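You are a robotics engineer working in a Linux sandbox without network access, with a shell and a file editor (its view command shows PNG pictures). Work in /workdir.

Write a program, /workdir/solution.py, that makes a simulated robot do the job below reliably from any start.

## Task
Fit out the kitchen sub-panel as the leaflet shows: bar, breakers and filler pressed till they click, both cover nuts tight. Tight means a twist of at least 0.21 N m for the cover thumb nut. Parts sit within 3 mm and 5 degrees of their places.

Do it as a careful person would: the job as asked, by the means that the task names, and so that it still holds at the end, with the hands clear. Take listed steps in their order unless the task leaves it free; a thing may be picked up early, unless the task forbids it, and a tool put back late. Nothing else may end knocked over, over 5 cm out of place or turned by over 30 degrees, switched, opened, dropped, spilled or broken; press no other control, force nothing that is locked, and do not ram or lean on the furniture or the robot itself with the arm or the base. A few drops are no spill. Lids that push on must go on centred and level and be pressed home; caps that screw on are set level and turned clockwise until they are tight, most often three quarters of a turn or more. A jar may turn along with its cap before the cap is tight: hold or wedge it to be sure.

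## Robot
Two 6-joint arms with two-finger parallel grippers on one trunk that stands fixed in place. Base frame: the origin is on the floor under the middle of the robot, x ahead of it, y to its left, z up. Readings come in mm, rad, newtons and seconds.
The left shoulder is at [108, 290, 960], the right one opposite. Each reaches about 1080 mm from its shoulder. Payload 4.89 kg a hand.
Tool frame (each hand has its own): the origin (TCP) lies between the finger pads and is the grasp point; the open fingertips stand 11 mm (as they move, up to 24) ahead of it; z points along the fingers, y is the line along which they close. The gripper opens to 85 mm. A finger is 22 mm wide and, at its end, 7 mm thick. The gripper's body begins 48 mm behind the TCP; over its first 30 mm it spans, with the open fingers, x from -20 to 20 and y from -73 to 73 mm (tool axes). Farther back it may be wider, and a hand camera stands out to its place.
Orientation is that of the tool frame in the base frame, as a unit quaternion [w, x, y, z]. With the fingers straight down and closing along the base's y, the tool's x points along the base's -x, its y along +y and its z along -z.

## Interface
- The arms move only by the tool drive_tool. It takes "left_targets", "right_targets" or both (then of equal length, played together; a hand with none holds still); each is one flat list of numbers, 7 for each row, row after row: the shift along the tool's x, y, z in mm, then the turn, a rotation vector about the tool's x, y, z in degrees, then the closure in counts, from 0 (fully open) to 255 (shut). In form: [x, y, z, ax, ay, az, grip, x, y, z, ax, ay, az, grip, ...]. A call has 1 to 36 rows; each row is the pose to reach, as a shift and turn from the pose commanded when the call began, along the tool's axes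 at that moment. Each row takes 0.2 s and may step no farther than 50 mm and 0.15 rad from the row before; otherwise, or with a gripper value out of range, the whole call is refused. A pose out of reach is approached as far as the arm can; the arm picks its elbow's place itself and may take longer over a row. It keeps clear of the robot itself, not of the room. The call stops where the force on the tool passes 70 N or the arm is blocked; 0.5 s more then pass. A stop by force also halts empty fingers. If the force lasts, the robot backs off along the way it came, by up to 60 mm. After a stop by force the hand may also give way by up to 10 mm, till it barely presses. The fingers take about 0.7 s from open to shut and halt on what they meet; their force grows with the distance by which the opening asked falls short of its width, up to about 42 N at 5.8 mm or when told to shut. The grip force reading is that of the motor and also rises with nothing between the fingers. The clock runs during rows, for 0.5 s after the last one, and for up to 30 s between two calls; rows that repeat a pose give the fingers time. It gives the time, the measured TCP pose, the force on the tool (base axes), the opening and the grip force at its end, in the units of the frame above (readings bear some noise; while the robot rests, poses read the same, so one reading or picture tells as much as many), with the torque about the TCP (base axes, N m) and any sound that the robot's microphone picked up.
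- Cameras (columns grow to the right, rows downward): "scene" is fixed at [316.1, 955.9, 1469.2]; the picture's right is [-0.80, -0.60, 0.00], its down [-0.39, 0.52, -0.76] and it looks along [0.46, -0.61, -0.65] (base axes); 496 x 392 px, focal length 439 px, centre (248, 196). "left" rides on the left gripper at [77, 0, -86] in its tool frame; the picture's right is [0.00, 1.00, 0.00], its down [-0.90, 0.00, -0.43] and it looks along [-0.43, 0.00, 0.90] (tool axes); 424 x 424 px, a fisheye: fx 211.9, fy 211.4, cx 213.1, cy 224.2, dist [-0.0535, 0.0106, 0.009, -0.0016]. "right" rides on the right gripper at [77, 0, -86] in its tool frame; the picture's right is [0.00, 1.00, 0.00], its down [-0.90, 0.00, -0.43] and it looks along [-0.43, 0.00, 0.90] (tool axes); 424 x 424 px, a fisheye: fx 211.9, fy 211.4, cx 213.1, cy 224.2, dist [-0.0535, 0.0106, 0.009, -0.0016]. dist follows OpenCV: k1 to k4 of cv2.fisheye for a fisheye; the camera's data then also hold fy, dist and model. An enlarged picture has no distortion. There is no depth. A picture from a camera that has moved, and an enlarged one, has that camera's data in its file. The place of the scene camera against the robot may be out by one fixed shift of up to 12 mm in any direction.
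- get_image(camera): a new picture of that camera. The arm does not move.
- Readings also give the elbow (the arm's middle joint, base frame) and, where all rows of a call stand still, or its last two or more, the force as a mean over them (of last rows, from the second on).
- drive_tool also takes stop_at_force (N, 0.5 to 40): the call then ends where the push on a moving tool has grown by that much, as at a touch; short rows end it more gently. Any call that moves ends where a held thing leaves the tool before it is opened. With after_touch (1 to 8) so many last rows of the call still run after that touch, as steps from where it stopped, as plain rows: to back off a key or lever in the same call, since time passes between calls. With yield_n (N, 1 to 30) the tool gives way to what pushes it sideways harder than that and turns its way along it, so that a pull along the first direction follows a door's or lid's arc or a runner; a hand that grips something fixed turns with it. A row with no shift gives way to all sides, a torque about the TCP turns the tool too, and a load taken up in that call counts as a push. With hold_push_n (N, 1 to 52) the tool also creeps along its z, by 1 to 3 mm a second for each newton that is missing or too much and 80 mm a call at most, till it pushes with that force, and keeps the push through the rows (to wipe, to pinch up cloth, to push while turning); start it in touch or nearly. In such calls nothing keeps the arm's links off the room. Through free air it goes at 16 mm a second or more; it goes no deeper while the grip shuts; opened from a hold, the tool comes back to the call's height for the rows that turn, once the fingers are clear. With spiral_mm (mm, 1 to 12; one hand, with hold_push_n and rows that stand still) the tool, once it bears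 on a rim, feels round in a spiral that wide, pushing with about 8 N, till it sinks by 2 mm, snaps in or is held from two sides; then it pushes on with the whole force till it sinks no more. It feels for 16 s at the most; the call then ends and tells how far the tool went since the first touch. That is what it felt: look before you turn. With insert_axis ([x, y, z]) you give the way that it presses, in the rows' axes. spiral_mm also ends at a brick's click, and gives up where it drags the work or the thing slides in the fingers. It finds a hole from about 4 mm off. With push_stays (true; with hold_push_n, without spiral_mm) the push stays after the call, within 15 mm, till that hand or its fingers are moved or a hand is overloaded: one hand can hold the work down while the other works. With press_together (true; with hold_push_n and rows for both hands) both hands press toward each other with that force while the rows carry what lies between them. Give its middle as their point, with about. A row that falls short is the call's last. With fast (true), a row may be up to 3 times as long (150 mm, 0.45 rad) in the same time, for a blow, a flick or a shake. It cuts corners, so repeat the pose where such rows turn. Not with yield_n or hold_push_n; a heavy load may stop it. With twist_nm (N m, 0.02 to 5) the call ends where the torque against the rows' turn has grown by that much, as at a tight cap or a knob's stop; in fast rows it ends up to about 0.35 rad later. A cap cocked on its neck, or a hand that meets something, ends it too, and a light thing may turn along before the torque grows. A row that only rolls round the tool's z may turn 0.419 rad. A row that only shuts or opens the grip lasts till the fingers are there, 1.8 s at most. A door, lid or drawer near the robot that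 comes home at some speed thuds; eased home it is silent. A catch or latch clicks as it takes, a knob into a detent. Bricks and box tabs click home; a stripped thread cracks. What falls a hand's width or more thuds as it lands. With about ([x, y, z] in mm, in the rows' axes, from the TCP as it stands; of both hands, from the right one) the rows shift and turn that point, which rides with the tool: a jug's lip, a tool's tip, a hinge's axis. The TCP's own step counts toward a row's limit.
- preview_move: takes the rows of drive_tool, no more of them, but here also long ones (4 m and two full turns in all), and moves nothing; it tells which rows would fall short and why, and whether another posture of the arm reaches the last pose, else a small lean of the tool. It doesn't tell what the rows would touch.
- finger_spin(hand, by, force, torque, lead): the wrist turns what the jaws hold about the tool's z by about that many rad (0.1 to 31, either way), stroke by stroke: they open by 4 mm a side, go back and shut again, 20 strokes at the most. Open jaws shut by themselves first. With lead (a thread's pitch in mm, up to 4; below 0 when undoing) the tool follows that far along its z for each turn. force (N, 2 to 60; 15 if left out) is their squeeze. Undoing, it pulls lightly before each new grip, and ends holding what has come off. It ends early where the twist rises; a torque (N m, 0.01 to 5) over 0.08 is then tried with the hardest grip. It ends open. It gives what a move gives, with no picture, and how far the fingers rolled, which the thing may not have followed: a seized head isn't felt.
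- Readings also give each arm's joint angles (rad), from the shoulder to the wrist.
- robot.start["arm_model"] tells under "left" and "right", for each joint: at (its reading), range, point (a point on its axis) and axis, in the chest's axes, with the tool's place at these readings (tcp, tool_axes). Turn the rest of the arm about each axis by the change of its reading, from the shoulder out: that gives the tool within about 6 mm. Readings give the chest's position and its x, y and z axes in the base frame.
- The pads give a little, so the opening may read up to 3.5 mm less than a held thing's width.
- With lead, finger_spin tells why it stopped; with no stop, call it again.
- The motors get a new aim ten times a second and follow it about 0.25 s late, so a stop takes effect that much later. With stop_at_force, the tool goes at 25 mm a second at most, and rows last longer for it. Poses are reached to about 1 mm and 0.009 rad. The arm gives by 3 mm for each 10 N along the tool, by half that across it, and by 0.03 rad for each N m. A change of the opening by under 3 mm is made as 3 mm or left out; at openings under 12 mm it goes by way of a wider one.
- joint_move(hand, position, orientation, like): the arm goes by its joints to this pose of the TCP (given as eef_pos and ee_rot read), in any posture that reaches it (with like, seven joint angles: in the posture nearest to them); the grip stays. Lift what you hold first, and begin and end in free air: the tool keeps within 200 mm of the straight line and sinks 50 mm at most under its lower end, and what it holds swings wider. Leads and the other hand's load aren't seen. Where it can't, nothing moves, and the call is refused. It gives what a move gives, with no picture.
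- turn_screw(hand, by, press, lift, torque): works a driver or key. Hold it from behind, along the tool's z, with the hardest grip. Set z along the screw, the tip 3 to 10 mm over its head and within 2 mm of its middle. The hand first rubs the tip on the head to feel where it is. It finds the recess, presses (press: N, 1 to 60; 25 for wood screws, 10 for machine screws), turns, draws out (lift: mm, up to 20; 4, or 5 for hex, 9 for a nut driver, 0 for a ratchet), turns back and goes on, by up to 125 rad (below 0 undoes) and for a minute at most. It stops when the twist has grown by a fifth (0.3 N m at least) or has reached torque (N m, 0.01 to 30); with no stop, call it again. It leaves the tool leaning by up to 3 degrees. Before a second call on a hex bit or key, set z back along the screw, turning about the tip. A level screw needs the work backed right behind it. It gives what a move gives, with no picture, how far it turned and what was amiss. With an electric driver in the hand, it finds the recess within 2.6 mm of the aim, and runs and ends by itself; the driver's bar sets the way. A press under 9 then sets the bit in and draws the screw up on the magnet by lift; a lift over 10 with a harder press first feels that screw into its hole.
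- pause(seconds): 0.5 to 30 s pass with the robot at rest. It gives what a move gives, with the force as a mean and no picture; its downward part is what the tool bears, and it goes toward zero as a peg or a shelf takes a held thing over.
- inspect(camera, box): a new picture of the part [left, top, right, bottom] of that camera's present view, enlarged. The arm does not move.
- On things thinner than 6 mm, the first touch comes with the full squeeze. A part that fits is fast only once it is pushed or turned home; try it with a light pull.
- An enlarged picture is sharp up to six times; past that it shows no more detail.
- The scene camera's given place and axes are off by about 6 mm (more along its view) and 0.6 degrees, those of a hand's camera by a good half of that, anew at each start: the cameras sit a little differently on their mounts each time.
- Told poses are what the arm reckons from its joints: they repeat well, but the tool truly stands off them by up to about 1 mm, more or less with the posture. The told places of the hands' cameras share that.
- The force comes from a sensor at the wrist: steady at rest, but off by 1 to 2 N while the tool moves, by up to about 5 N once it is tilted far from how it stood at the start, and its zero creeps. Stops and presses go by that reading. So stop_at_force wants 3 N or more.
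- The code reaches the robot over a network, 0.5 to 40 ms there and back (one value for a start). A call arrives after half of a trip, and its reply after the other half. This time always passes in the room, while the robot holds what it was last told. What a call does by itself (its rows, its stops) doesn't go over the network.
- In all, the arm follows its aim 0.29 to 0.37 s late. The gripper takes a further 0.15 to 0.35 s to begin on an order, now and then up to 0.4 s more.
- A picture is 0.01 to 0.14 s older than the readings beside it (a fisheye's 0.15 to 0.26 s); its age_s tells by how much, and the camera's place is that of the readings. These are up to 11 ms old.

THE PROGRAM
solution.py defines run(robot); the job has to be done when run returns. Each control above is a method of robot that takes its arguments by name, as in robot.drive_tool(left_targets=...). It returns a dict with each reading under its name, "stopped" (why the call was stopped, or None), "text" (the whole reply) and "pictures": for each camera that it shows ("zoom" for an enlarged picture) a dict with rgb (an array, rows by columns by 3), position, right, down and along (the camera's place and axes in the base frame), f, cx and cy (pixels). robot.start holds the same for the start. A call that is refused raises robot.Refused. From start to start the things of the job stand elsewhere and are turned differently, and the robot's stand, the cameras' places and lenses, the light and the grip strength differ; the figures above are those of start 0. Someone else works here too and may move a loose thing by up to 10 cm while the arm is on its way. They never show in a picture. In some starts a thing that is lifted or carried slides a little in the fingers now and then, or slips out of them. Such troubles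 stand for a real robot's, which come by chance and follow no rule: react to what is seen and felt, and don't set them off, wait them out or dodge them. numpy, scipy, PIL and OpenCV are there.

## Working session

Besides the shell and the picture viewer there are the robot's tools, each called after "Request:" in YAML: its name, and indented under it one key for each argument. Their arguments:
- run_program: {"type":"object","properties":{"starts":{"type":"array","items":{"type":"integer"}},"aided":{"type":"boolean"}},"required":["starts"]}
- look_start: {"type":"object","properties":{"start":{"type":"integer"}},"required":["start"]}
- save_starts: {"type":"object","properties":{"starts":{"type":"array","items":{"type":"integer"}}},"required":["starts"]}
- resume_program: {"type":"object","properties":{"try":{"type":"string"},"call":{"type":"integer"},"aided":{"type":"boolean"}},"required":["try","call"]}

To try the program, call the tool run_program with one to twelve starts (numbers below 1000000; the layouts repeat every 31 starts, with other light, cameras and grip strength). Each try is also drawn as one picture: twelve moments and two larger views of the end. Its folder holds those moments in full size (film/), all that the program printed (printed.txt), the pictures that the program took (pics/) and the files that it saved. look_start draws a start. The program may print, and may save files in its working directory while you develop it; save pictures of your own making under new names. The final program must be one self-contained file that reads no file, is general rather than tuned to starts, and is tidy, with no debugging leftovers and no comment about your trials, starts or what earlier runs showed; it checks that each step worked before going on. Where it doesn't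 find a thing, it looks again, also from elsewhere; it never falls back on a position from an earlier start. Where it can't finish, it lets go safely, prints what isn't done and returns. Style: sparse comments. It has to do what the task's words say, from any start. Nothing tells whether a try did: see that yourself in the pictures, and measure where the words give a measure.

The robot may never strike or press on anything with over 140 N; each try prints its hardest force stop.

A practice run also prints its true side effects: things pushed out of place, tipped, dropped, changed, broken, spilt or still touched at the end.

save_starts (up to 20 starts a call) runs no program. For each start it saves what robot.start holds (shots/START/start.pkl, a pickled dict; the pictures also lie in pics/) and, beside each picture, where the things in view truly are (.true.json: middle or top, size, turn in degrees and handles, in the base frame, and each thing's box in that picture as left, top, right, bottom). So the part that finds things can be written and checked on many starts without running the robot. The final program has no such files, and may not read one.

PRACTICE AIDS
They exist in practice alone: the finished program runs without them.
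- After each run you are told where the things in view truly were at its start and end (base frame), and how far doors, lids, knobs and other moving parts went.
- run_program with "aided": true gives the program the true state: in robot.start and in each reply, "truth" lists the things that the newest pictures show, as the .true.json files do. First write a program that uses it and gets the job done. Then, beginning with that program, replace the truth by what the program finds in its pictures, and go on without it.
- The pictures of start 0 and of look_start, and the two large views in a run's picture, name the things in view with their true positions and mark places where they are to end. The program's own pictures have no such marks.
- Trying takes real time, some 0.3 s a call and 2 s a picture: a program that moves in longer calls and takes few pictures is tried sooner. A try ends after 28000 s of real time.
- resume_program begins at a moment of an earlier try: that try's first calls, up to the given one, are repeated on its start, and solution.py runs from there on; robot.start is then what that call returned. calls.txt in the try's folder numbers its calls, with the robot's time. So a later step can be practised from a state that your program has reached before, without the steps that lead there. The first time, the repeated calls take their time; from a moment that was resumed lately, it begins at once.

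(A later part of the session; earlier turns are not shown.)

```bash
cd /workdir; cat src/e_view.py src/f_hand.py src/g_fit.py
```

```text
from d_parts import *  #DEV
# ---------------------------------------------------------------- pictures

def chroma(image):
    """Red against blue, and green against both."""
    r, g, b = np.moveaxis(image / (image.sum(-1, keepdims=True) + 20), -1, 0)
    return np.stack([r - b, 1.5 * g - 0.75 * (r + b)], -1)


def ramp(value, zero, one):
    return np.clip((value - zero) / (one - zero), 0, 1)


def camera_pose(picture):
    u, _, w = np.linalg.svd(np.column_stack([picture[k] for k in ("right", "down", "along")]))
    return pose(picture["position"], u @ w)


class View:
    """An enlarged picture of a hand camera, taken with the tool at a pose.

    mount (the camera's correction) and grey (how it shows a grey as dark as the board) are shared by all its views.
    screen holds the fingers.
    """

    def __init__(self, picture, tool, mount, grey, screen):
        self.told, self.tool = camera_pose(picture), tool
        self.mount, self.grey, self.screen = mount, grey, screen
        self.f, self.centre = picture["f"], np.array([picture["cx"], picture["cy"]]) - 0.5
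        self.image = cv2.GaussianBlur(np.asarray(picture["rgb"], np.float32), (0, 0), 0.7)
        self.size = np.array(self.image.shape[1::-1])

    @property
    def T(self):
        return self.told @ self.mount

    def project(self, points):
        q = apply(inv(self.T), points)
        depth = np.maximum(q[..., 2], 1e-3)
        return self.centre + self.f * q[..., :2] / depth[..., None], depth

    def inside(self, uv, border=2):
        return (uv[..., 0] > border) & (uv[..., 1] > border) & \
            (uv[..., 0] < self.size[0] - 1 - border) & (uv[..., 1] < self.size[1] - 1 - border)

    def rays(self, uv):
        d = (np.asarray(uv, float) - self.centre) / self.f
        return unit(np.concatenate([d, np.ones(d.shape[:-1] + (1,))], -1)) @ self.T[:3, :3].T

    def sample(self, image, uv):
        flat = uv.reshape(len(uv), -1, 2).astype(np.float32)
        got = cv2.remap(image, flat, None, cv2.INTER_LINEAR, borderMode=cv2.BORDER_REPLICATE)
        return got.reshape(uv.shape[:-1] + image.shape[2:])

    def tones(self):
        """How much each pixel looks like each tone, from 0 to 255."""
        image = cv2.GaussianBlur(self.image, (0, 0), 0.8) * (40 / self.grey).astype(np.float32)
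        (warm, green), level = np.moveaxis(chroma(image), 2, 0), image.mean(2)
        neutral = ramp(np.hypot(warm, green), 0.11, 0.05)
        tones = {GREY: neutral, WHITE: neutral * ramp(level, 62, 100), DARK: neutral * ramp(level, 130, 80),
                 RED: ramp(-green, 0.1, 0.2) * ramp(warm, 0.1, 0.25), GREEN: ramp(green, 0.06, 0.16),
                 BLUE: ramp(-warm, 0.1, 0.2)}
        return (255 * np.array([tones[t] for t in sorted(tones)])).astype(np.uint8)

    def contours(self):
        """For eight directions, each pixel's distance to the next edge that runs that way, in quarter pixels."""
        image = cv2.GaussianBlur(self.image, (0, 0), 1.0) * (40 / self.grey).astype(np.float32)
        cues = np.dstack([np.log(image.mean(2) + 15), 2.5 * chroma(image)])
        dx, dy = (cv2.Sobel(cues, -1, *d) * 125 for d in ((1, 0), (0, 1)))
        best = (dx * dx + dy * dy).argmax(2)[..., None]
        dx, dy = (np.take_along_axis(d, best, 2)[..., 0] for d in (dx, dy))
        edge = cv2.Canny(dx.astype(np.int16), dy.astype(np.int16), 24, 48, L2gradient=True) > 0
        way = np.arctan2(dx, -dy) * 8 / np.pi
        far = [cv2.distanceTransform(1 - (edge & (np.abs((way - k + 4) % 8 - 4) < 1)).astype(np.uint8), cv2.DIST_L2, 3)
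               for k in range(8)]
        return np.minimum(4 * np.array(far), 255).astype(np.uint8)

    def pixels(self, uv):
        """Rows and columns next to picture points."""
        return tuple(np.clip(uv[..., k] + 0.5, 0, self.size[k] - 1).astype(np.intp) for k in (1, 0))

    def visible(self, edges, solid, T, screen):
        eye = apply(inv(T), self.T[:3, 3])
        to_eye = unit(eye - edges.p)
        a, b = (to_eye * edges.n).sum(1), (to_eye * edges.m).sum(1)
        facing = np.where(edges.rim, a * b < 0, np.maximum(a, b) > 0.12)
        facing &= np.abs((to_eye * unit(edges.t)).sum(1)) < 0.95
        i = np.nonzero(facing & self.inside(self.project(apply(T, edges.p))[0], 5))[0]
        near = edges.p[i] + 1.2 * to_eye[i]
        i = i[~solid.grown(-0.3).hide(eye, near)]
        return i[~(self.screen + screen).hide(self.T[:3, 3], apply(T, edges.p[i]))]

    def match(self, edges, i, T, reach):
        """Finds the picture's edge next to each piece.

        Returns the normals of the planes through the eye and the edges found, and weights (0 where there is none).
        """
        X, span = apply(T, edges.p[i]), edges.t[i] @ T[:3, :3].T
        (uv, depth), (end, _) = self.project(X), self.project(X + span)
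        along = end - uv
        across = unit(along)[:, ::-1] * (1, -1)
        scale = self.f / depth
        step = np.clip(reach * scale / 8, 0.5, 1.5)
        offsets = np.arange(-11, 12) * step[:, None]
        grid = (uv[:, None, None] + offsets[:, :, None, None] * across[:, None, None]
                + np.linspace(-0.75, 0.75, 5)[:, None] * along[:, None, None])
        profile = self.sample(self.image, grid).mean(2)
        slope = (profile[:, 2:] - profile[:, :-2]) / (2 * step[:, None, None])
        level = profile[:, 1:-1].mean(2) + 25
        hue = slope - profile[:, 1:-1] * (slope.mean(2) / level)[..., None]
        strength = np.sqrt((slope ** 2).mean(2) + 3 * (hue ** 2).mean(2))
        a, b, c = strength[:, :-2], strength[:, 1:-1], strength[:, 2:]
        peak = (b >= a) & (b > c) & (b / level[:, 1:-1] > 0.012) & (b > 0.9)
        side = np.sign(np.round(((self.project(X + edges.light[i] @ T[:3, :3].T)[0] - uv) * across).sum(1), 6))
        peak &= side[:, None] * slope[:, 1:-1].mean(2) >= 0
        place = offsets[:, 2:-2] + step[:, None] * 0.5 * (a - c) / np.minimum(a - 2 * b + c, -1e-6)
        sure = np.minimum(b / level[:, 1:-1] / 0.06, 1)
        sigma = np.maximum(reach * scale, 2.0)[:, None] * 0.6
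        merit = np.where(peak, (sure + 0.15 * b / (b.max(1, keepdims=True) + 1e-6))
                         * np.exp(-0.5 * (place / sigma) ** 2), 0)
        k = (np.arange(len(i)), merit.argmax(1))
        found = uv + np.where(merit[k] > 0, place[k], 0)[:, None] * across
        plane = unit(np.cross(self.rays(found), self.rays(found + unit(along))))
        weight = np.where(merit[k] > 0.01, sure[k], 0) * np.clip(norm(along, axis=1) / 3, 0.3, 1)
        return plane, weight


def nudge(T, step, centre):
    """The pose shifted by step[:3] and turned by step[3:] (rad) about a centre."""
    R = rotation(step[3:])
    return pose(centre + step[:3] + R @ (T[:3, 3] - centre), R @ T[:3, :3])


from e_view import *  #DEV
# ---------------------------------------------------------------- the hands

class Link:
    """The robot, its newest readings and the number of clicks heard so far."""

    def __init__(self, robot):
        self.robot, self.reply, self.clicks = robot, robot.start, 0

    def call(self, control, **arguments):
        try:
            self.reply = getattr(self.robot, control)(**arguments)
        except self.robot.Refused as refusal:
            raise Trouble(f"{control} was refused: {refusal}") from None
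        trace(control, arguments, self.reply)  #DEV
        heard = " ".join(line for line in self.reply["text"].splitlines() if line.startswith("heard"))
        self.clicks += "snap" in heard or "click" in heard
        return self.reply


@functools.lru_cache(maxsize=None)
def jaws(width):
    """The two fingers in the tool frame, their ends first."""
    tip, y = fingertip(width), width / 2
    side = [(-11, 11, y, y + 7.5, tip - 6, tip), (-11, 11, y, y + 14, tip - 36, tip - 6),
            (-8, 8, y + 14, y + 21, tip - 38, tip - 22), (-19.5, 19.5, max(y - 3, 0), y + 16, tip - 60, tip - 38),
            (-13, 13, y + 16, y + 31, tip - 56, tip - 40), (-20, 20, 0, y * 0.7 + 44, tip - 74, tip - 56),
            (-20, 20, 0, max(y + 31, 68), -112, tip - 74)]
    return Boxes.spans([(x0, x1, s * y0, s * y1, z0, z1) for x0, x1, y0, y1, z0, z1 in side for s in (-1, 1)])


class Hand:
    """An arm with its gripper and camera.

    bias takes its pose readings to where its camera places things; aim is the pose last commanded, as it would read.
    """

    def __init__(self, link, name):
        self.link, self.name = link, name
        start = link.robot.start
        self.arm = Kinematics(start["arm_model"][name], np.array(start["chest position"]))
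        self.lens = start["pictures"][name]
        self.aim, self.bias, self.pairs = self.told, np.eye(4), []
        self.camera = inv(self.told) @ camera_pose(self.lens)
        self.mount, self.grey = np.eye(4), np.full(3, 45.0)
        self.palm = (Boxes.spans([(-40, 40, -40, 40, -160, -72), (0, 75, -20, 20, -135, -105)])
                     + Boxes.spans([(-20, 20, -20, 20, -30, 3)]).at(self.camera))
        self.closure = 0
        self.load, self.tried = Boxes(), []

    def reading(self, what):
        return self.link.reply[f"{self.name}_{what}"]

    @property
    def told(self):
        return pose(self.reading("eef_pos"), Rotation.from_quat(np.roll(self.reading("ee_rot"), -1)).as_matrix())

    @property
    def T(self):
        return self.bias @ self.told

    @property
    def aimed(self):
        return self.bias @ self.aim

    @property
    def width(self):
        return self.reading("grip_width")

    def tries(self, T):
        """How often it has lately tried in vain to grip something at about this pose."""
        return sum(within(T, other, 7, 9) for other in self.tried)

    def outfit(self, width=None):
        """Gripper, camera and load in the tool frame."""
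        return jaws(int(np.clip(self.width if width is None else width, 0, 85))) + self.palm + self.load

    def figure(self, q, outfit):
        return outfit.at(self.arm.chain(q)[0]) + self.arm.links(q)

    def body(self, T=None, outfit=None, spare=-20):
        """Hand and arm at a pose, as they stand if none is given. None if it is out of reach."""
        T = self.T if T is None else T
        q = self.arm.solve(T, spare)
        return None if q is None else (self.outfit() if outfit is None else outfit).at(T) + self.arm.links(q)

    def room(self, T, obstacles, outfit=None, spare=6.0):
        body = self.body(T, outfit, spare)
        return -np.inf if body is None else body.clearance(obstacles)

    # -- moving

    def play(self, poses, **options):
        """Runs rows through the poses. Returns why the call was stopped, if it was."""
        for first in range(0, len(poses), 36):
            here, before = inv(self.aimed), self.told
            steps = [here @ T for T in poses[first:first + 36]]
            rows = [(*D[:3, 3], *np.degrees(rotvec(D)), self.closure) for D in steps]
            rows = meddle(self, rows, options)  #DEV
            stopped = self.link.call("drive_tool", **{self.name + "_targets": np.ravel(rows).tolist()}, **options)["stopped"]
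            aim, told = self.aim @ steps[-1], self.told
            if stopped:
                way = unit((aim - self.aim)[:3, 3])
                aim[:3, 3] += way * (way @ (told - aim)[:3, 3])
            lost = not within(aim, told, 2.5, 1.5)
            self.aim = blend(aim, told, 1 if lost else 0.2 * (not stopped and gap(before, told)[0] > 1))
            if stopped and "left the tool" in stopped:
                raise Trouble(f"a part slipped out of the {self.name} hand")
            if stopped:
                return stopped
        return None

    def glide(self, T, step=30.0):
        distance, angle = gap(self.aimed, T)
        count = int(max(distance, 5 * angle) / step) + 1
        self.follow([blend(self.aimed, T, (i + 1) / count) for i in range(count)])

    def follow(self, poses):
        stopped = self.play(poses + poses[-1:] * 3)
        if not stopped and gap(self.T, poses[-1])[0] > 2:
            stopped = gap(self.T, poses[-1])[0] < 40 and self.play(poses[-1:] * 3)
        if stopped or not within(self.T, poses[-1], 12, 5):
            raise Trouble(f"the {self.name} hand did not arrive: {stopped or 'out of reach'}")

    def feel(self, T, force, slowly=6.0, step=1.0):
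        """Goes straight to a pose, the last of the way slowly. True if it stops at a touch."""
        A = self.aimed
        length = max(gap(A, T)[0], 0.5)
        marks = np.r_[np.arange(5, length - slowly, 5.0), np.arange(length, max(length - slowly, 0), -step)[::-1]]
        return bool(self.play([blend(A, T, mark / length) for mark in marks] + [T, T], stop_at_force=force))

    def inward(self, T):
        return unit((self.arm.base - T[:3, 3]) * (1, 1, 0))

    def raised(self, T, height):
        """The pose lifted to a height, drawn toward the shoulder as far as need be."""
        options = [pose(self.inward(T) * pull + EZ * (height - T[2, 3])) @ T for pull in range(0, 200, 15)]
        return next((P for P in options if self.arm.solve(P, 3) is not None), options[0])

    def sweep(self, qa, qb):
        A, B = self.arm.chain(qa)[0], self.arm.chain(qb)[0]
        count = int(max(gap(A, B)[0] / 42, gap(A, B)[1] / 7.2, abs(qb[5] - qa[5]) / 0.2)) + 1
        while True:
            qs = [qa + (qb - qa) * (i + 1) / count for i in range(count)]
            poses = [self.arm.chain(q)[0] for q in qs]
            if all(within(a, b, 44, 7.6) for a, b in zip([A] + poses, poses)):
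                return list(zip(poses, qs))
            count += 1 + count // 8

    def travel(self, goal, *obstacles):
        """Goes to a pose through free air, over the obstacles if need be."""
        here, outfit = self.aimed, self.outfit()
        ends = [self.arm.solve(here, -20), self.arm.solve(goal, 0)]
        if any(q is None for q in ends):
            raise Trouble("a pose is out of reach")
        margins = [min(14, *(self.figure(q, outfit).clearance(boxes) for q in ends)) - 2 for boxes in obstacles]
        top = max(here[2, 3], goal[2, 3])
        for lift in (None, 0, 40, 90, 150, 230):
            via = [] if lift is None else [self.arm.solve(self.raised(T, top + lift), 0) for T in (here, goal)]
            if any(q is None for q in via):
                continue
            stops, rows = [ends[0], *via, ends[1]], []
            for qa, qb in zip(stops, stops[1:]):
                leg = self.sweep(qa, qb)
                rows += leg + leg[-1:]
            if all(self.figure(q, outfit).clearance(boxes) >= margin
                   for _, q in rows for boxes, margin in zip(obstacles, margins)):
                return self.follow([T for T, _ in rows[:-2]] + [goal])
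        raise Trouble(f"no free way for the {self.name} hand")

    def grip(self, width):
        self.closure = int(np.clip((85.2 - width) * 3, 0, 255))
        self.play([self.aimed])

    def spin(self, **options):
        reply = self.link.call("finger_spin", hand=self.name, **options)
        self.aim, self.closure = self.told, int((85.2 - self.width) * 3)
        return reply["text"]

    # -- looking

    def snap(self, point, span):
        """An enlarged picture of what lies within span around a point."""
        lens, d = self.lens, apply(inv(self.T @ self.camera @ self.mount), point)
        off = np.arctan2(norm(d[:2]), d[2])
        radius = off * np.polyval([*lens["dist"][::-1], 1], off ** 2)
        size = np.array(lens["rgb"].shape[1::-1]) - 1
        half = np.clip(lens["f"] * np.arctan(span / 2 / norm(d)), size[0] / 12, size[0] / 2.3)
        middle = np.clip((lens["cx"], lens["cy"]) + lens["f"] * radius * unit(d[:2]), half, size - half)
        reply = self.link.robot.inspect(camera=self.name, box=[*(middle - half).tolist(), *(middle + half).tolist()])
        keep(reply, self)  #DEV
        picture = reply["pictures"]["zoom"]
        self.reconcile(camera_pose(picture))
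        tool = camera_pose(picture) @ inv(self.camera)
        return View(picture, tool, self.mount, self.grey, jaws(round(min(self.width, 85))).at(tool).grown(1.5))

    def reconcile(self, camera):
        """Works out the bias, and the camera's place on the hand, from all the pairs of readings so far."""
        self.pairs.append((self.told, camera))
        A = np.vstack([np.hstack([T[:3, :3], np.eye(3)]) for T, _ in self.pairs] + [0.2 * np.eye(6)[3:]])
        x = np.linalg.lstsq(A, np.concatenate([(C - T)[:3, 3] for T, C in self.pairs] + [np.zeros(3)]), rcond=None)[0]
        R = Rotation.from_matrix([T[:3, :3].T @ C[:3, :3] for T, C in self.pairs]).mean().as_matrix()
        self.camera, self.bias = pose(x[:3], R), pose(x[3:])

    def viewpoint(self, point, back, distance, obstacles, yaw=None):
        """A tool pose that puts the camera at a distance from a point, in the direction back. None if there is none."""
        wish = heading(self.T @ DOWN) if yaw is None else yaw
        for extra in (0, 30, -30, 60, -60, 90, -90, 130, -130, 180):
            T = frame((0, 0, 0), -back, -turn(EZ, wish + extra)[:3, 0]) @ turn(EY, 10)
            T[:3, 3] = point + distance * back - T[:3, :3] @ self.camera[:3, 3]
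            if self.room(T, obstacles) > 14:
                return T
        return None


def direction(azimuth, slope):
    return (turn(EZ, azimuth) @ turn(EY, slope))[:3, 2]


from f_hand import *  #DEV
# ---------------------------------------------------------------- fitting shapes to pictures

FREE, LEVEL = (20, 20, 20, 15, 15, 15), (20, 20, 20, 0.02, 0.02, 10)


def refine(kind, T, views, screen=Boxes(), reaches=(3, 2, 1.4, 1), slack=FREE, axes=np.eye(3), apparent=None):
    """Draws a pose onto the edges in the views. Returns it, and the share of its edges that were found.

    slack tells how far the pose may shift along and turn about the axes.
    Given the pose as it is apparent in each view alone, the camera's mount is corrected as well.
    """
    give = np.kron(np.eye(4), axes) * np.r_[slack[:3], np.radians(slack[3:]), np.repeat((4, 0.01), 3)]
    size = 12 if apparent else 6
    prior, moved = np.linalg.inv(give @ give.T)[:size, :size], np.zeros(size)
    seen, hits = [], [np.zeros(0)]
    for n, reach in enumerate((*reaches, None)):
        if n % 3 == 0:
            seen = [(v, i) for v in views for i in [v.visible(kind.edges, kind.solid, T, screen)] if len(i) > 3]
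        centre, H, g = apply(T, kind.middle), prior.copy(), prior @ moved
        for view, i in seen:
            first = apparent and n == 0
            plane, w = view.match(kind.edges, i, apparent[view] if first else T, reach or 1)
            X = apply(T, kind.edges.p[i])
            r = ((X - view.T[:3, 3]) * plane).sum(1)
            pixel = norm(centre - view.T[:3, 3]) / view.f
            if reach is None:
                hits.append((w > 0) * np.exp(-0.5 * (r / (0.3 + 0.5 * pixel)) ** 2))
                continue
            C = view.T
            J = np.hstack([plane, np.cross(X - centre, plane), -plane @ C[:3, :3],
                           -np.cross(X - C[:3, 3], plane) @ C[:3, :3]])[:, :size]
            w = w / (1 if first else 1 + (r / (0.5 * reach)) ** 2) ** 2 / (0.3 + pixel) ** 2
            H += J.T @ (J * w[:, None])
            g += J.T @ (w * r)
        if reach is not None:
            step = -np.linalg.solve(H, g)
            moved += step
            T = nudge(T, step[:6], centre)
            if apparent:
                views[0].mount[:] = views[0].mount @ pose(step[6:9], rotation(step[9:]))
    hits = np.concatenate(hits)
    return T, hits.sum() / max(len(hits), 20)


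def spot_pattern(view, image, patches, heights, yaws, step=2.5, half=150):
    """Where a flat pattern of patches (x0, x1, y0, y1, value) fits an image of the view best, and how well."""
    x0, x1, y0, y1, _ = patches[0]
    x, y = np.meshgrid(np.arange(x0, x1, step), np.arange(y0, y1, step))
    pattern = np.zeros(x.shape + image.shape[2:], np.float32)
    for a, b, c, d, value in patches:
        pattern[(x >= a) & (x <= b) & (y >= c) & (y <= d)] = value
    lens = np.array([[view.f, 0, view.centre[0]], [0, view.f, view.centre[1]], [0, 0, 1]])
    eye, along = view.T[:3, 3], view.T[:3, 2]
    best = (None, -1.0)
    for z, yaw in itertools.product(heights, yaws):
        plane = pose(eye + along * (z - eye[2]) / along[2]) @ turn(EZ, yaw) @ shift(-half * step, -half * step)
        warp = lens @ (inv(view.T) @ plane)[:3, [0, 1, 3]] * (step, step, 1)
        plan = cv2.warpPerspective(image, warp, (2 * half, 2 * half), flags=cv2.INTER_LINEAR | cv2.WARP_INVERSE_MAP)
        plan += np.random.default_rng(0).normal(0, 0.01, plan.shape).astype(np.float32)
        _, score, _, (i, j) = cv2.minMaxLoc(cv2.matchTemplate(plan, pattern, cv2.TM_CCOEFF_NORMED))
        if score > best[1]:
            best = plane @ shift(i * step - x0, j * step - y0), score
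    return best


def spot_box(view, near=None):
    """The box's pose in one view, from its row of coloured slot labels, or None."""
    hues = {RED: (0.2, -0.14), GREEN: (-0.07, 0.22), BLUE: (-0.18, -0.02), WHITE: (0, 0)}
    patches = [(2, 43, -138, 138, 0)]
    for name, slot in LEAFLET:
        half = PITCH if name == "40" else PITCH / 2
        patches.append((14, 31, slot_y(slot) - half, slot_y(slot) + half, hues[KINDS[name].colour]))
    image = chroma(view.image)
    T = spot_pattern(view, image, patches, range(715, 850, 30), range(-32, 33, 4))[0] if near is None else near @ shift(z=22.7)
    T, score = spot_pattern(view, image, patches, T[2, 3] + np.arange(-18, 19, 4.5), heading(T) + np.arange(-2, 3), 2.0, 170)
    note('box score', score)  #DEV
    return refine(KINDS["box"], T @ shift(z=-22.7), [view], slack=LEVEL)[0] if score > 0.5 else None


def spot_cover(view, level):
    """The cover's rough pose from its bright plate and dark window, or None."""
    image = np.sqrt(view.image.min(2) / 255)
    patches = [(-107, 107, -167, 167, 0), (-95, 95, -155, 155, 1), (-55.7, -9.8, -128, 128, 0), (12, 26, -30, 30, 0)]
    T, _ = spot_pattern(view, image, patches, [level], range(0, 360, 6), 5.0, 80)
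    T, score = spot_pattern(view, image, patches, [level], heading(T) + np.arange(-4, 5))
    note('cover score', score)  #DEV
    return T @ shift(z=-3) if score > 0.5 else None


def measure_grey(view, box):
    """The colour of the box's grey floor at the brightness of the board."""
    def colours(xs):
        uv = view.project(apply(box, [(x, y, 0) for x in xs for y in range(-120, 121, 8)]))[0]
        return view.sample(view.image, uv[None])[0][view.inside(uv)]

    grey, board = np.median(colours(range(-55, -30, 5)), 0), colours(range(-220, -110, 8))
    brown = chroma(board * 40 / grey)[:, 0] > 0.1
    return grey * (np.median(board[brown].mean(1)) / grey.mean() if brown.sum() > 30 else 1)
```

```bash
cd /workdir; cat src/h_find.py src/i_plan.py
```

```text
from g_fit import *  #DEV
# ---------------------------------------------------------------- finding loose parts

GOOD = 0.64


class Thing:
    def __init__(self, kind, T):
        self.kind, self.T, self.misses = kind, T, 0

    @property
    def solid(self):
        return self.kind.solid.at(self.T)

    @property
    def middle(self):
        return apply(self.T, self.kind.middle)

    @property
    def tilt(self):
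        return angle_between(self.T[:3, 2], EZ)


def hints(colour, views, points, known):
    """For each point, how much the views agree that something new of a tone is there. known begins with the fixtures."""
    total, count = np.zeros((2, len(points)))
    for view in views:
        uv, depth = view.project(points)
        i = np.nonzero(view.inside(uv))[0]
        if not len(i):
            continue
        rows, columns = view.pixels(uv[i])
        size = int(7 * view.f / np.median(depth[i])) | 1
        tone = cv2.blur(view.tones[colour], (size, size))[rows, columns] / 255
        grid = np.stack(np.meshgrid(*(np.arange(3, n + 3, 6) for n in view.size)), -1)
        far, what = (a.reshape(grid.shape[:2])[rows // 6, columns // 6]
                     for a in (known + view.screen).grown(2).cast(view.T[:3, 3], view.rays(grid.reshape(-1, 2))))
        free = norm(points[i] - view.T[:3, 3], axis=1) < far + 1
        if colour == GREY:
            dark = cv2.blur(view.tones[DARK], (size, size))[rows, columns] / 255
            tone = np.select([what == 0, what == 1], [tone, np.maximum(dark, 0.25 * tone)], np.minimum(tone, 0.4))
        total[i] += free * np.log(0.1 + tone)
        count[i] += free
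    return np.where(count >= 2, np.exp((total - 0.7) / (count + 0.7)), 0)


def judge(kind, R, p, views, blur):
    """Rates many poses at once, by edges within about blur and by tones."""
    edges, i = kind.edges, np.arange(len(kind.edges.p))[::1 + len(kind.edges.p) // 100]
    points = np.vstack([edges.p[i], kind.spots]).astype(np.float32)
    sums = np.zeros((4, len(p)))
    for view in views:
        C = inv(view.T)
        turned, placed = (C[:3, :3] @ R).astype(np.float32), apply(C, p).astype(np.float32)
        eye = -(placed[:, None] @ turned)[:, 0]
        X, t = points @ turned.transpose(0, 2, 1) + placed[:, None], edges.t[i].astype(np.float32) @ turned.transpose(0, 2, 1)
        flat = X[..., :2] / X[..., 2:]
        uv = flat * view.f + view.centre.astype(np.float32)
        inside, (rows, columns), n = view.inside(uv), view.pixels(uv), len(i)
        a, b, c = ((eye @ normal.T - (at * normal).sum(1)) / placed[:, 2:] for at, normal in
                   ((edges.p[i], edges.n[i]), (edges.p[i], edges.m[i]), (kind.spots, kind.normals)))
        seen = inside[:, :n] & np.where(edges.rim[i], a * b < 0, np.maximum(a, b) > 0.12)
        along = t[..., :2] - flat[:, :n] * t[..., 2:]
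        way = np.rint(np.arctan2(along[..., 1], along[..., 0]) * (8 / np.pi)).astype(np.intp) % 8
        off = view.contours[way, rows[:, :n], columns[:, :n]] * placed[:, 2:] / (4 * view.f * blur)
        weight = inside[:, n:] * np.maximum(c, 0) * np.where(kind.tones == kind.colour, 2, 1)
        sums += ((seen / (1 + off * off)).sum(1), seen.sum(1),
                 (weight * view.tones[kind.tones, rows[:, n:], columns[:, n:]]).sum(1) / 255, weight.sum(1))
    return sums[0] / (sums[1] + 5) + 0.7 * sums[2] / (sums[3] + 3)


def rate(kind, T, views, screen, reaches=(3, 2, 1.4, 1), **limits):
    """The fitted pose and a grade from 0 to 1, by its edges and its tones."""
    T, share = refine(kind, T, views, screen, reaches, **limits)
    spots, agree = apply(T, kind.spots), np.zeros((3, 2))
    for view in views:
        eye, uv = view.T[:3, 3], view.project(spots)[0]
        seen = view.inside(uv) & ((unit(eye - spots) * (kind.normals @ T[:3, :3].T)).sum(1) > 0.25)
        seen &= ~(kind.solid.at(T).grown(-0.5) + screen + view.screen).hide(eye, spots)
        tone = view.tones[(kind.tones, *view.pixels(uv))] / 255
        agree += [(tone[m].sum(), m.sum()) for m in (seen, seen & (kind.tones == kind.colour), seen & kind.telling)]
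    tones, tell = (agree[:2, 0] / (agree[:2, 1] + 1)).min(), (agree[2, 0] + 1) / (agree[2, 1] + 1)
    return T, share * min(1, tones / 0.7) * (0.8 + 0.2 * min(1, tell / 0.8))


def best_twin(kind, T, views, screen):
    """The best fit among a pose and those that look much like it."""
    best = rate(kind, T, views, screen)
    for _ in range(3):
        other = max((rate(kind, best[0] @ twin, views, screen) for twin in kind.twins), key=lambda fit: fit[1], default=best)
        if other[1] <= best[1] + 0.002:
            break
        best = other
    return best


def hunt(kind, part, near, views, known, tumbled=False):
    """The pose that fits best with a part (a box) of the kind near a point, and its grade."""
    views = [v for v in views if v.inside(v.project(near)[0], 10)]
    clear = [v for v in views if not (known + v.screen).hide(v.T[:3, 3], near[None])[0]]
    clear = sorted(clear, key=lambda v: norm(v.T[:3, 3] - near) / v.f * (1 + norm(v.project(near)[0] - v.centre) / 300))[:4]
    if len(clear) < 2:
        return None, 0.0
    rng = np.random.default_rng(1)
    count = 1800
    rests = np.array([kind.resting(rest) for rest in kind.rests])[rng.integers(len(kind.rests), size=count)]
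    R = Rotation.from_rotvec(np.outer(rng.uniform(0, 2 * np.pi, count), EZ)).as_matrix() @ rests[:, :3, :3]
    mark = near + (R @ (rng.uniform(-0.6, 0.6, (count, 3, 1)) * part.h.T))[..., 0] + rng.normal(size=(count, 3)) * 2
    if tumbled:
        R = Rotation.from_quat(rng.normal(size=(count, 4))).as_matrix()
    else:
        floor = near[2] - min(known.cast(near, -EZ[None])[0][0], 70)
        mark[:, 2] = floor + rests[:, 2, :3] @ part.c[0] + rests[:, 2, 3] + rng.uniform(-4, 8, count).clip(0)
    for keep, blur, spread in ((60, 5, 3.5), (40, 4, 2.5), (24, 3, 1.6), (12, 2, 1), (3, 1.5, 0)):
        order = np.argsort(-judge(kind, R, mark - R @ part.c[0], clear, blur))[:600]
        R, mark = R[order], mark[order]
        chosen = []
        for n in range(len(R)):
            if len(chosen) < keep and all(norm(mark[n] - mark[m]) + 25 * norm(R[n] - R[m]) > 8 for m in chosen):
                chosen.append(n)
        R, mark = R[chosen], mark[chosen]
        if spread:
            parent = np.arange(900) % len(R)
            noise = rng.normal(size=(900, 6)) * spread * (np.arange(900) >= len(R))[:, None] * rng.uniform(0.3, 1.2, (900, 1))
            R, mark = Rotation.from_rotvec(noise[:, :3] / min(kind.radius, 35) * 1.5).as_matrix() @ R[parent], mark[parent] + noise[:, 3:]
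    screen = known.grown(-1)
    T, grade = max((rate(kind, pose(m - r @ part.c[0], r), views, screen) for r, m in zip(R, mark)), key=lambda fit: fit[1])
    return best_twin(kind, T, views, screen) if grade > 0.25 else (T, grade)


def plausible(thing, known):
    """Whether a thing rests on something other than the leaflet, without being inside it."""
    return -7 < thing.solid.clearance(known[:2] + known[3:]) < 3.5


def recognise(wanted, views, points, known, tumbled=False):
    """Things of the wanted names that lie among the points."""
    wanted, found = list(wanted), []
    for colour in (GREEN, RED, BLUE, GREY):
        strength, untried, misses = None, np.ones(len(points)), 0
        while misses < 8:
            rivals = [(KINDS[name], part) for name in sorted(set(wanted)) for part, tone in KINDS[name].marks
                      if tone == colour or max(tone, colour) < RED]
            if rivals and strength is None:
                strength = hints(colour, views, points, known)
            if not rivals or (strength * untried).max() < 0.3:
                break
            k = (strength * untried).argmax()
            seed = points[k]
            for _ in range(3):
                near = norm((points - seed) * (1, 1, 0.4), axis=1) < 22
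                seed = np.average(points[near], 0, strength[near] ** 4 + 1e-9)
            untried[near] = untried[k] = 0
            best, best_grade = None, GOOD
            for kind, part in rivals:
                T, grade = hunt(kind, part, seed, views, known, tumbled)
                note('  hunt', kind.name, seed.round(), float(grade), '' if T is None else Thing(kind, T).solid.clearance(known))  #DEV
                if grade > best_grade and plausible(Thing(kind, T), known):
                    best, best_grade = Thing(kind, T), grade
            if best is None:
                misses += 1
            else:
                wanted.remove(best.kind.name)
                found.append(best)
                known, strength = known + best.solid, None
    return found


from h_find import *  #DEV
# ---------------------------------------------------------------- planning grasps

STEEPEST = 62
LEANS = [turn(axis, sign * angle) for angle in (20, 35, 50, 70, 90) for axis in (EY, EX) for sign in (1, -1)]


@functools.lru_cache(maxsize=None)
def pinch_grasps(kind):
    """The ways in which the pads can lie on a kind's faces, in groups of one orientation, the firmest first."""
    groups = []
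    for axis, span in kind.pinches:
        s, closing = np.reshape(span, (3, 2)).astype(float), np.eye(3)[axis]
        width = s[axis, 1] - s[axis, 0]
        s[axis] = s[axis].mean()
        face = np.array(list(itertools.product(*(np.arange(lo + 0.5, hi + 0.01) if hi > lo else [lo] for lo, hi in s))))
        fingers = jaws(int(width) + 4).at(shift(z=-fingertip(int(width) + 4)))
        for angle in np.arange(0, 360, 7.5 if kind.name == "nut" else 15):
            z = turn(closing, angle)[:3, (axis + 2) % 3]
            A, group = frame(s.mean(1), z, cross(closing, z)), []
            x, _, depth = apply(inv(A), face).T
            for u, tip in itertools.product(np.linspace(-1, 1, 7 + 8 * (x.max() > 40)) * max(x.max() - 7, 4),
                                            depth.min() + np.r_[6:19:1.5, 20:36:3]):
                under = (np.abs(x - u) < 11) & (depth < tip)
                if (under.sum() > min(130, 0.45 * len(face)) and tip < depth.max() + 6
                        and fingers.at(A @ shift(u, 0, tip)).clearance(kind.solid) > 1.4):
                    merit = min(under.sum() / min(280, len(face)), 1) - norm(face[under].mean(0) - kind.middle) / 100
                    group.append((merit - abs(u) / 1000, A @ shift(u, 0, tip - fingertip(width))))
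            group.sort(key=lambda pair: -pair[0])
            for spin, flip in itertools.product(range(0, 180, 20) if kind.name == "nut" else [0], (0, 180)):
                S, F = turn(EZ, spin), turn(EZ, flip)
                groups.append([Grasp(S @ G @ F, width, merit) for merit, G in group])
    return [group for group in groups if group]


def slope(T):
    return angle_between(T[:3, 2], -EZ)


def levelled(kind, T):
    """The pose turned about its middle into the nearest one that it can rest in."""
    up = max((T[:3, :3] @ rest[2, :3] for rest in kind.rests), key=lambda v: v[2])
    return nudge(T, np.r_[0, 0, 0, unit(cross(up, EZ)) * np.radians(angle_between(up, EZ))], apply(T, kind.middle))


class Access:
    """How a hand gets at a thing: the grasp, the opening, and the shift that takes it into free air."""

    def __init__(self, thing, grasp, opening, away):
        self.thing, self.grasp, self.opening, self.away = thing, grasp, opening, away
        self.T = thing.T @ grasp.G


class Planner:
    """Finds how to get hold of a kind of thing, setting it down and taking it anew where need be."""

    def __init__(self, hand, kind, board, others, margin):
        self.hand, self.kind, self.board = hand, kind, board
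        self.ground, self.others = FIXTURES[:2].at(board), others.grown(margin)
        self.obstacles, self.solved = self.ground + self.others, {}

    def access(self, thing, grasp):
        key = thing, grasp.G.tobytes()
        if key not in self.solved:
            self.solved[key] = self.approach(thing, grasp)
        return self.solved[key]

    def approach(self, thing, grasp):
        T, hand = thing.T @ grasp.G, self.hand
        if jaws(int(grasp.width)).at(T).clearance(self.obstacles, 2) < 1 or hand.room(T, self.obstacles, hand.palm) < 5:
            return None
        if hand.tries(T) > 1:
            return None
        around, solid = self.obstacles + thing.solid, thing.solid
        tight = min(solid.clearance(self.others), 0) - 0.5
        for extra, way in itertools.product((20, 14, 10) if grasp.rough else (14, 8), (EZ, unit(EZ + hand.inward(T) / 2), -T[:3, 2])):
            opening, found = int(min(grasp.width + extra, 85)), None
            for distance in range(0, 170, 10):
                move = pose(way * distance)
                empty, load = jaws(opening).at(move @ T).clearance(around), solid.at(move).clearance(self.others)
                if empty < 1 or load < tight or hand.room(move @ T, self.obstacles, hand.palm, 3) < 5:
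                    break
                if distance >= 30 and min(empty, load) > 11:
                    found = Access(thing, grasp, opening, way * distance)
                    if solid.at(move).clearance(CLUTTER.at(self.board)) > 8:
                        break
            if found:
                return found
        return None

    def accesses(self, thing, groups, sag=None, rest=None):
        """The grasps that work, the better ones first.

        With sag they are rough ones, made as if the thing were turned by it. With rest they also suit setting it down so.
        """
        poses = [thing.T @ (np.eye(4) if sag is None else sag)] + ([] if rest is None else [self.kind.resting(rest)])
        rated = [(group[0].merit - sum((a / 70) ** 2 for a in slopes), group) for group in groups
                 for slopes in [[slope(P @ group[0].G) for P in poses]] if max(slopes) < STEEPEST]
        for _, group in sorted(rated, key=lambda pair: -pair[0]):
            if self.hand.room(poses[0] @ group[0].G, self.obstacles, self.hand.palm, -20) < -25:
                continue
            tips = jaws(int(group[0].width))[:4]
            grasps = (g if sag is None else Grasp(sag @ g.G, g.width, g.merit, True) for g in group
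                      if rest is None or tips.at(poses[1] @ g.G).corners()[:, 2].min() > 1.2)
            yield from itertools.islice(filter(None, (self.access(thing, g) for g in grasps)), 2)

    def direct(self, thing):
        """An access that leads to fitting the thing without setting it down again."""
        for grasp in sorted(self.kind.holds, key=lambda g: (abs(g.G[1, 3]), -(thing.T @ g.G @ DOWN)[0, 0])):
            found = slope(thing.T @ grasp.G) < 25 and self.access(thing, grasp)
            if found:
                return found
        if self.kind.name == "bar":
            groups = [group for group in pinch_grasps(self.kind) if abs(group[0].G[1, 2]) < 0.55]
            return next((found for sag in self.sags(thing) for found in self.accesses(thing, groups, sag)), None)
        return None

    def spots(self):
        """Roomy places on the board within easy reach."""
        rated, mark = [], Boxes.spans([(-1, 1, -1, 1, 4, 30)])
        if self.kind.name == "cover":
            return [self.board @ shift(x, y) for y in (293, 280, -280) for x in (-46, -20, -60)]
        for x, y in itertools.product(range(-180, 100, 10), range(-370, 400, 15)):
            P = self.board @ shift(x, y)
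            if norm((P[:3, 3] - self.hand.arm.base)[:2]) < 870:
                room = min(mark.at(P).clearance(self.others, 70), x - BOARD[0] - 5, y - BOARD[2] - 5)
                rated.append((room + 0.05 * min(x, -100), P))
        chosen = []
        for room, P in sorted(rated, key=lambda pair: -pair[0]):
            if room > 5 and len(chosen) < 10 and all(gap(P, other)[0] > 40 for other in chosen):
                chosen.append(P)
        return chosen

    def places(self, rest):
        """The thing at the spots where it has room, each with the spot's rank."""
        for (rank, P), yaw in itertools.product(enumerate(self.spots), range(0, 360, 30)):
            thing = Thing(self.kind, P @ self.kind.resting(rest, yaw))
            corners = apply(inv(self.board), thing.solid.corners())
            if thing.solid.clearance(self.others) > 4 and np.all(corners[:, :2] > (BOARD[0] + 8, BOARD[2] + 8)):
                yield rank, thing

    def setting_down(self, places, grasp):
        """Accesses to the places, first those that are roomy and have the hand point away from the shoulder."""
        def awkward(place):
            T = place[1].T @ grasp.G
            return 0.3 * place[0] + T[:3, 2] @ self.hand.inward(T) - 0.1 * (T @ DOWN)[0, 0]

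        return filter(None, (self.access(thing, grasp) for _, thing in sorted(places, key=awkward)))

    def sags(self, thing):
        yield None
        flat = inv(thing.T) @ levelled(self.kind, thing.T)
        if gap(flat, np.eye(4))[1] > 8:
            yield flat
        if self.kind.name == "bar":
            yield from (flat @ shift(z=10) @ turn(EY, roll) @ shift(z=-10) for roll in (-6, 6, -12, 12, -24, 24))

    def transfer(self, thing, depth, rests=None):
        """Where to take and where to leave a thing so that it can be fitted after so many transfers (any, for 0)."""
        kind = self.kind
        rests = rests or kind.rests[:1 if depth == 1 else None]
        if kind.name == "nut":
            rests = [rest @ turn(EZ, spin) for rest in rests for spin in range(0, 180 if abs(rest[2, 2]) < 1 - 1e-6 else 1, 20)]
        for sag, rest in itertools.product(self.sags(thing), rests):
            settle, places, leads_on = np.eye(4) if sag is None else sag, None, {}
            for take in itertools.islice(self.accesses(thing, pinch_grasps(kind), sag, rest), 16):
                places = list(self.places(rest @ inv(settle))) if places is None else places
                for leave in self.setting_down([p for p in places if leads_on.get(p[1], True)], take.grasp):
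                    if depth and leave.thing not in leads_on:
                        lying = Thing(kind, leave.thing.T @ settle)
                        leads_on[leave.thing] = self.direct(lying) if depth == 1 else self.transfer(lying, depth - 1)
                    if leads_on.get(leave.thing, True):
                        return take, leave
        return None

    def manages(self, thing):
        return bool(self.direct(thing) or self.transfer(thing, 0))

    def dragging(self, thing):
        """A tool pose that has the shut fingertips on a thing's top, and the shift to draw it by."""
        solid, outfit = thing.solid, jaws(0) + self.hand.palm
        above, tight = thing.middle + 100 * EZ, min(solid.clearance(self.others), 0) - 1
        top = pose(above - EZ * min(solid.cast(above, -EZ[None])[0][0], 100))
        touches = [top @ turn(direction(azimuth, 90), lean) @ turn(EZ, yaw) @ DOWN @ shift(z=-fingertip(0))
                   for lean in (0, 15, 30) for azimuth in range(0, 360 if lean else 1, 45) for yaw in range(-90, 270, 30)]
        touches = [T for T in touches if self.hand.room(T, self.obstacles, outfit) > 1.5]
        fallback = None
        for distance, azimuth in itertools.product((25, 50, 12, 80), range(0, 360, 30)):
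            way = [pose(direction(azimuth, 90) * distance * share) for share in (1, 0.75, 0.5, 0.25)]
            moved = Thing(self.kind, way[0] @ thing.T)
            before, after = apply(inv(self.board), [thing.middle, moved.middle])[:, 0]
            if after > min(before, BOARD[0] + 30) and all(solid.at(move).clearance(self.others) > tight for move in way):
                touch = next((T for T in touches if self.hand.room(way[0] @ T, self.obstacles, outfit) > 1.5), None)
                if touch is not None and self.manages(moved):
                    return touch, way[0]
                fallback = fallback or (touch is not None and (touch, way[0]))
        if not fallback:
            raise Trouble(f"there is no way to take the {self.kind.name}")
        return fallback
```

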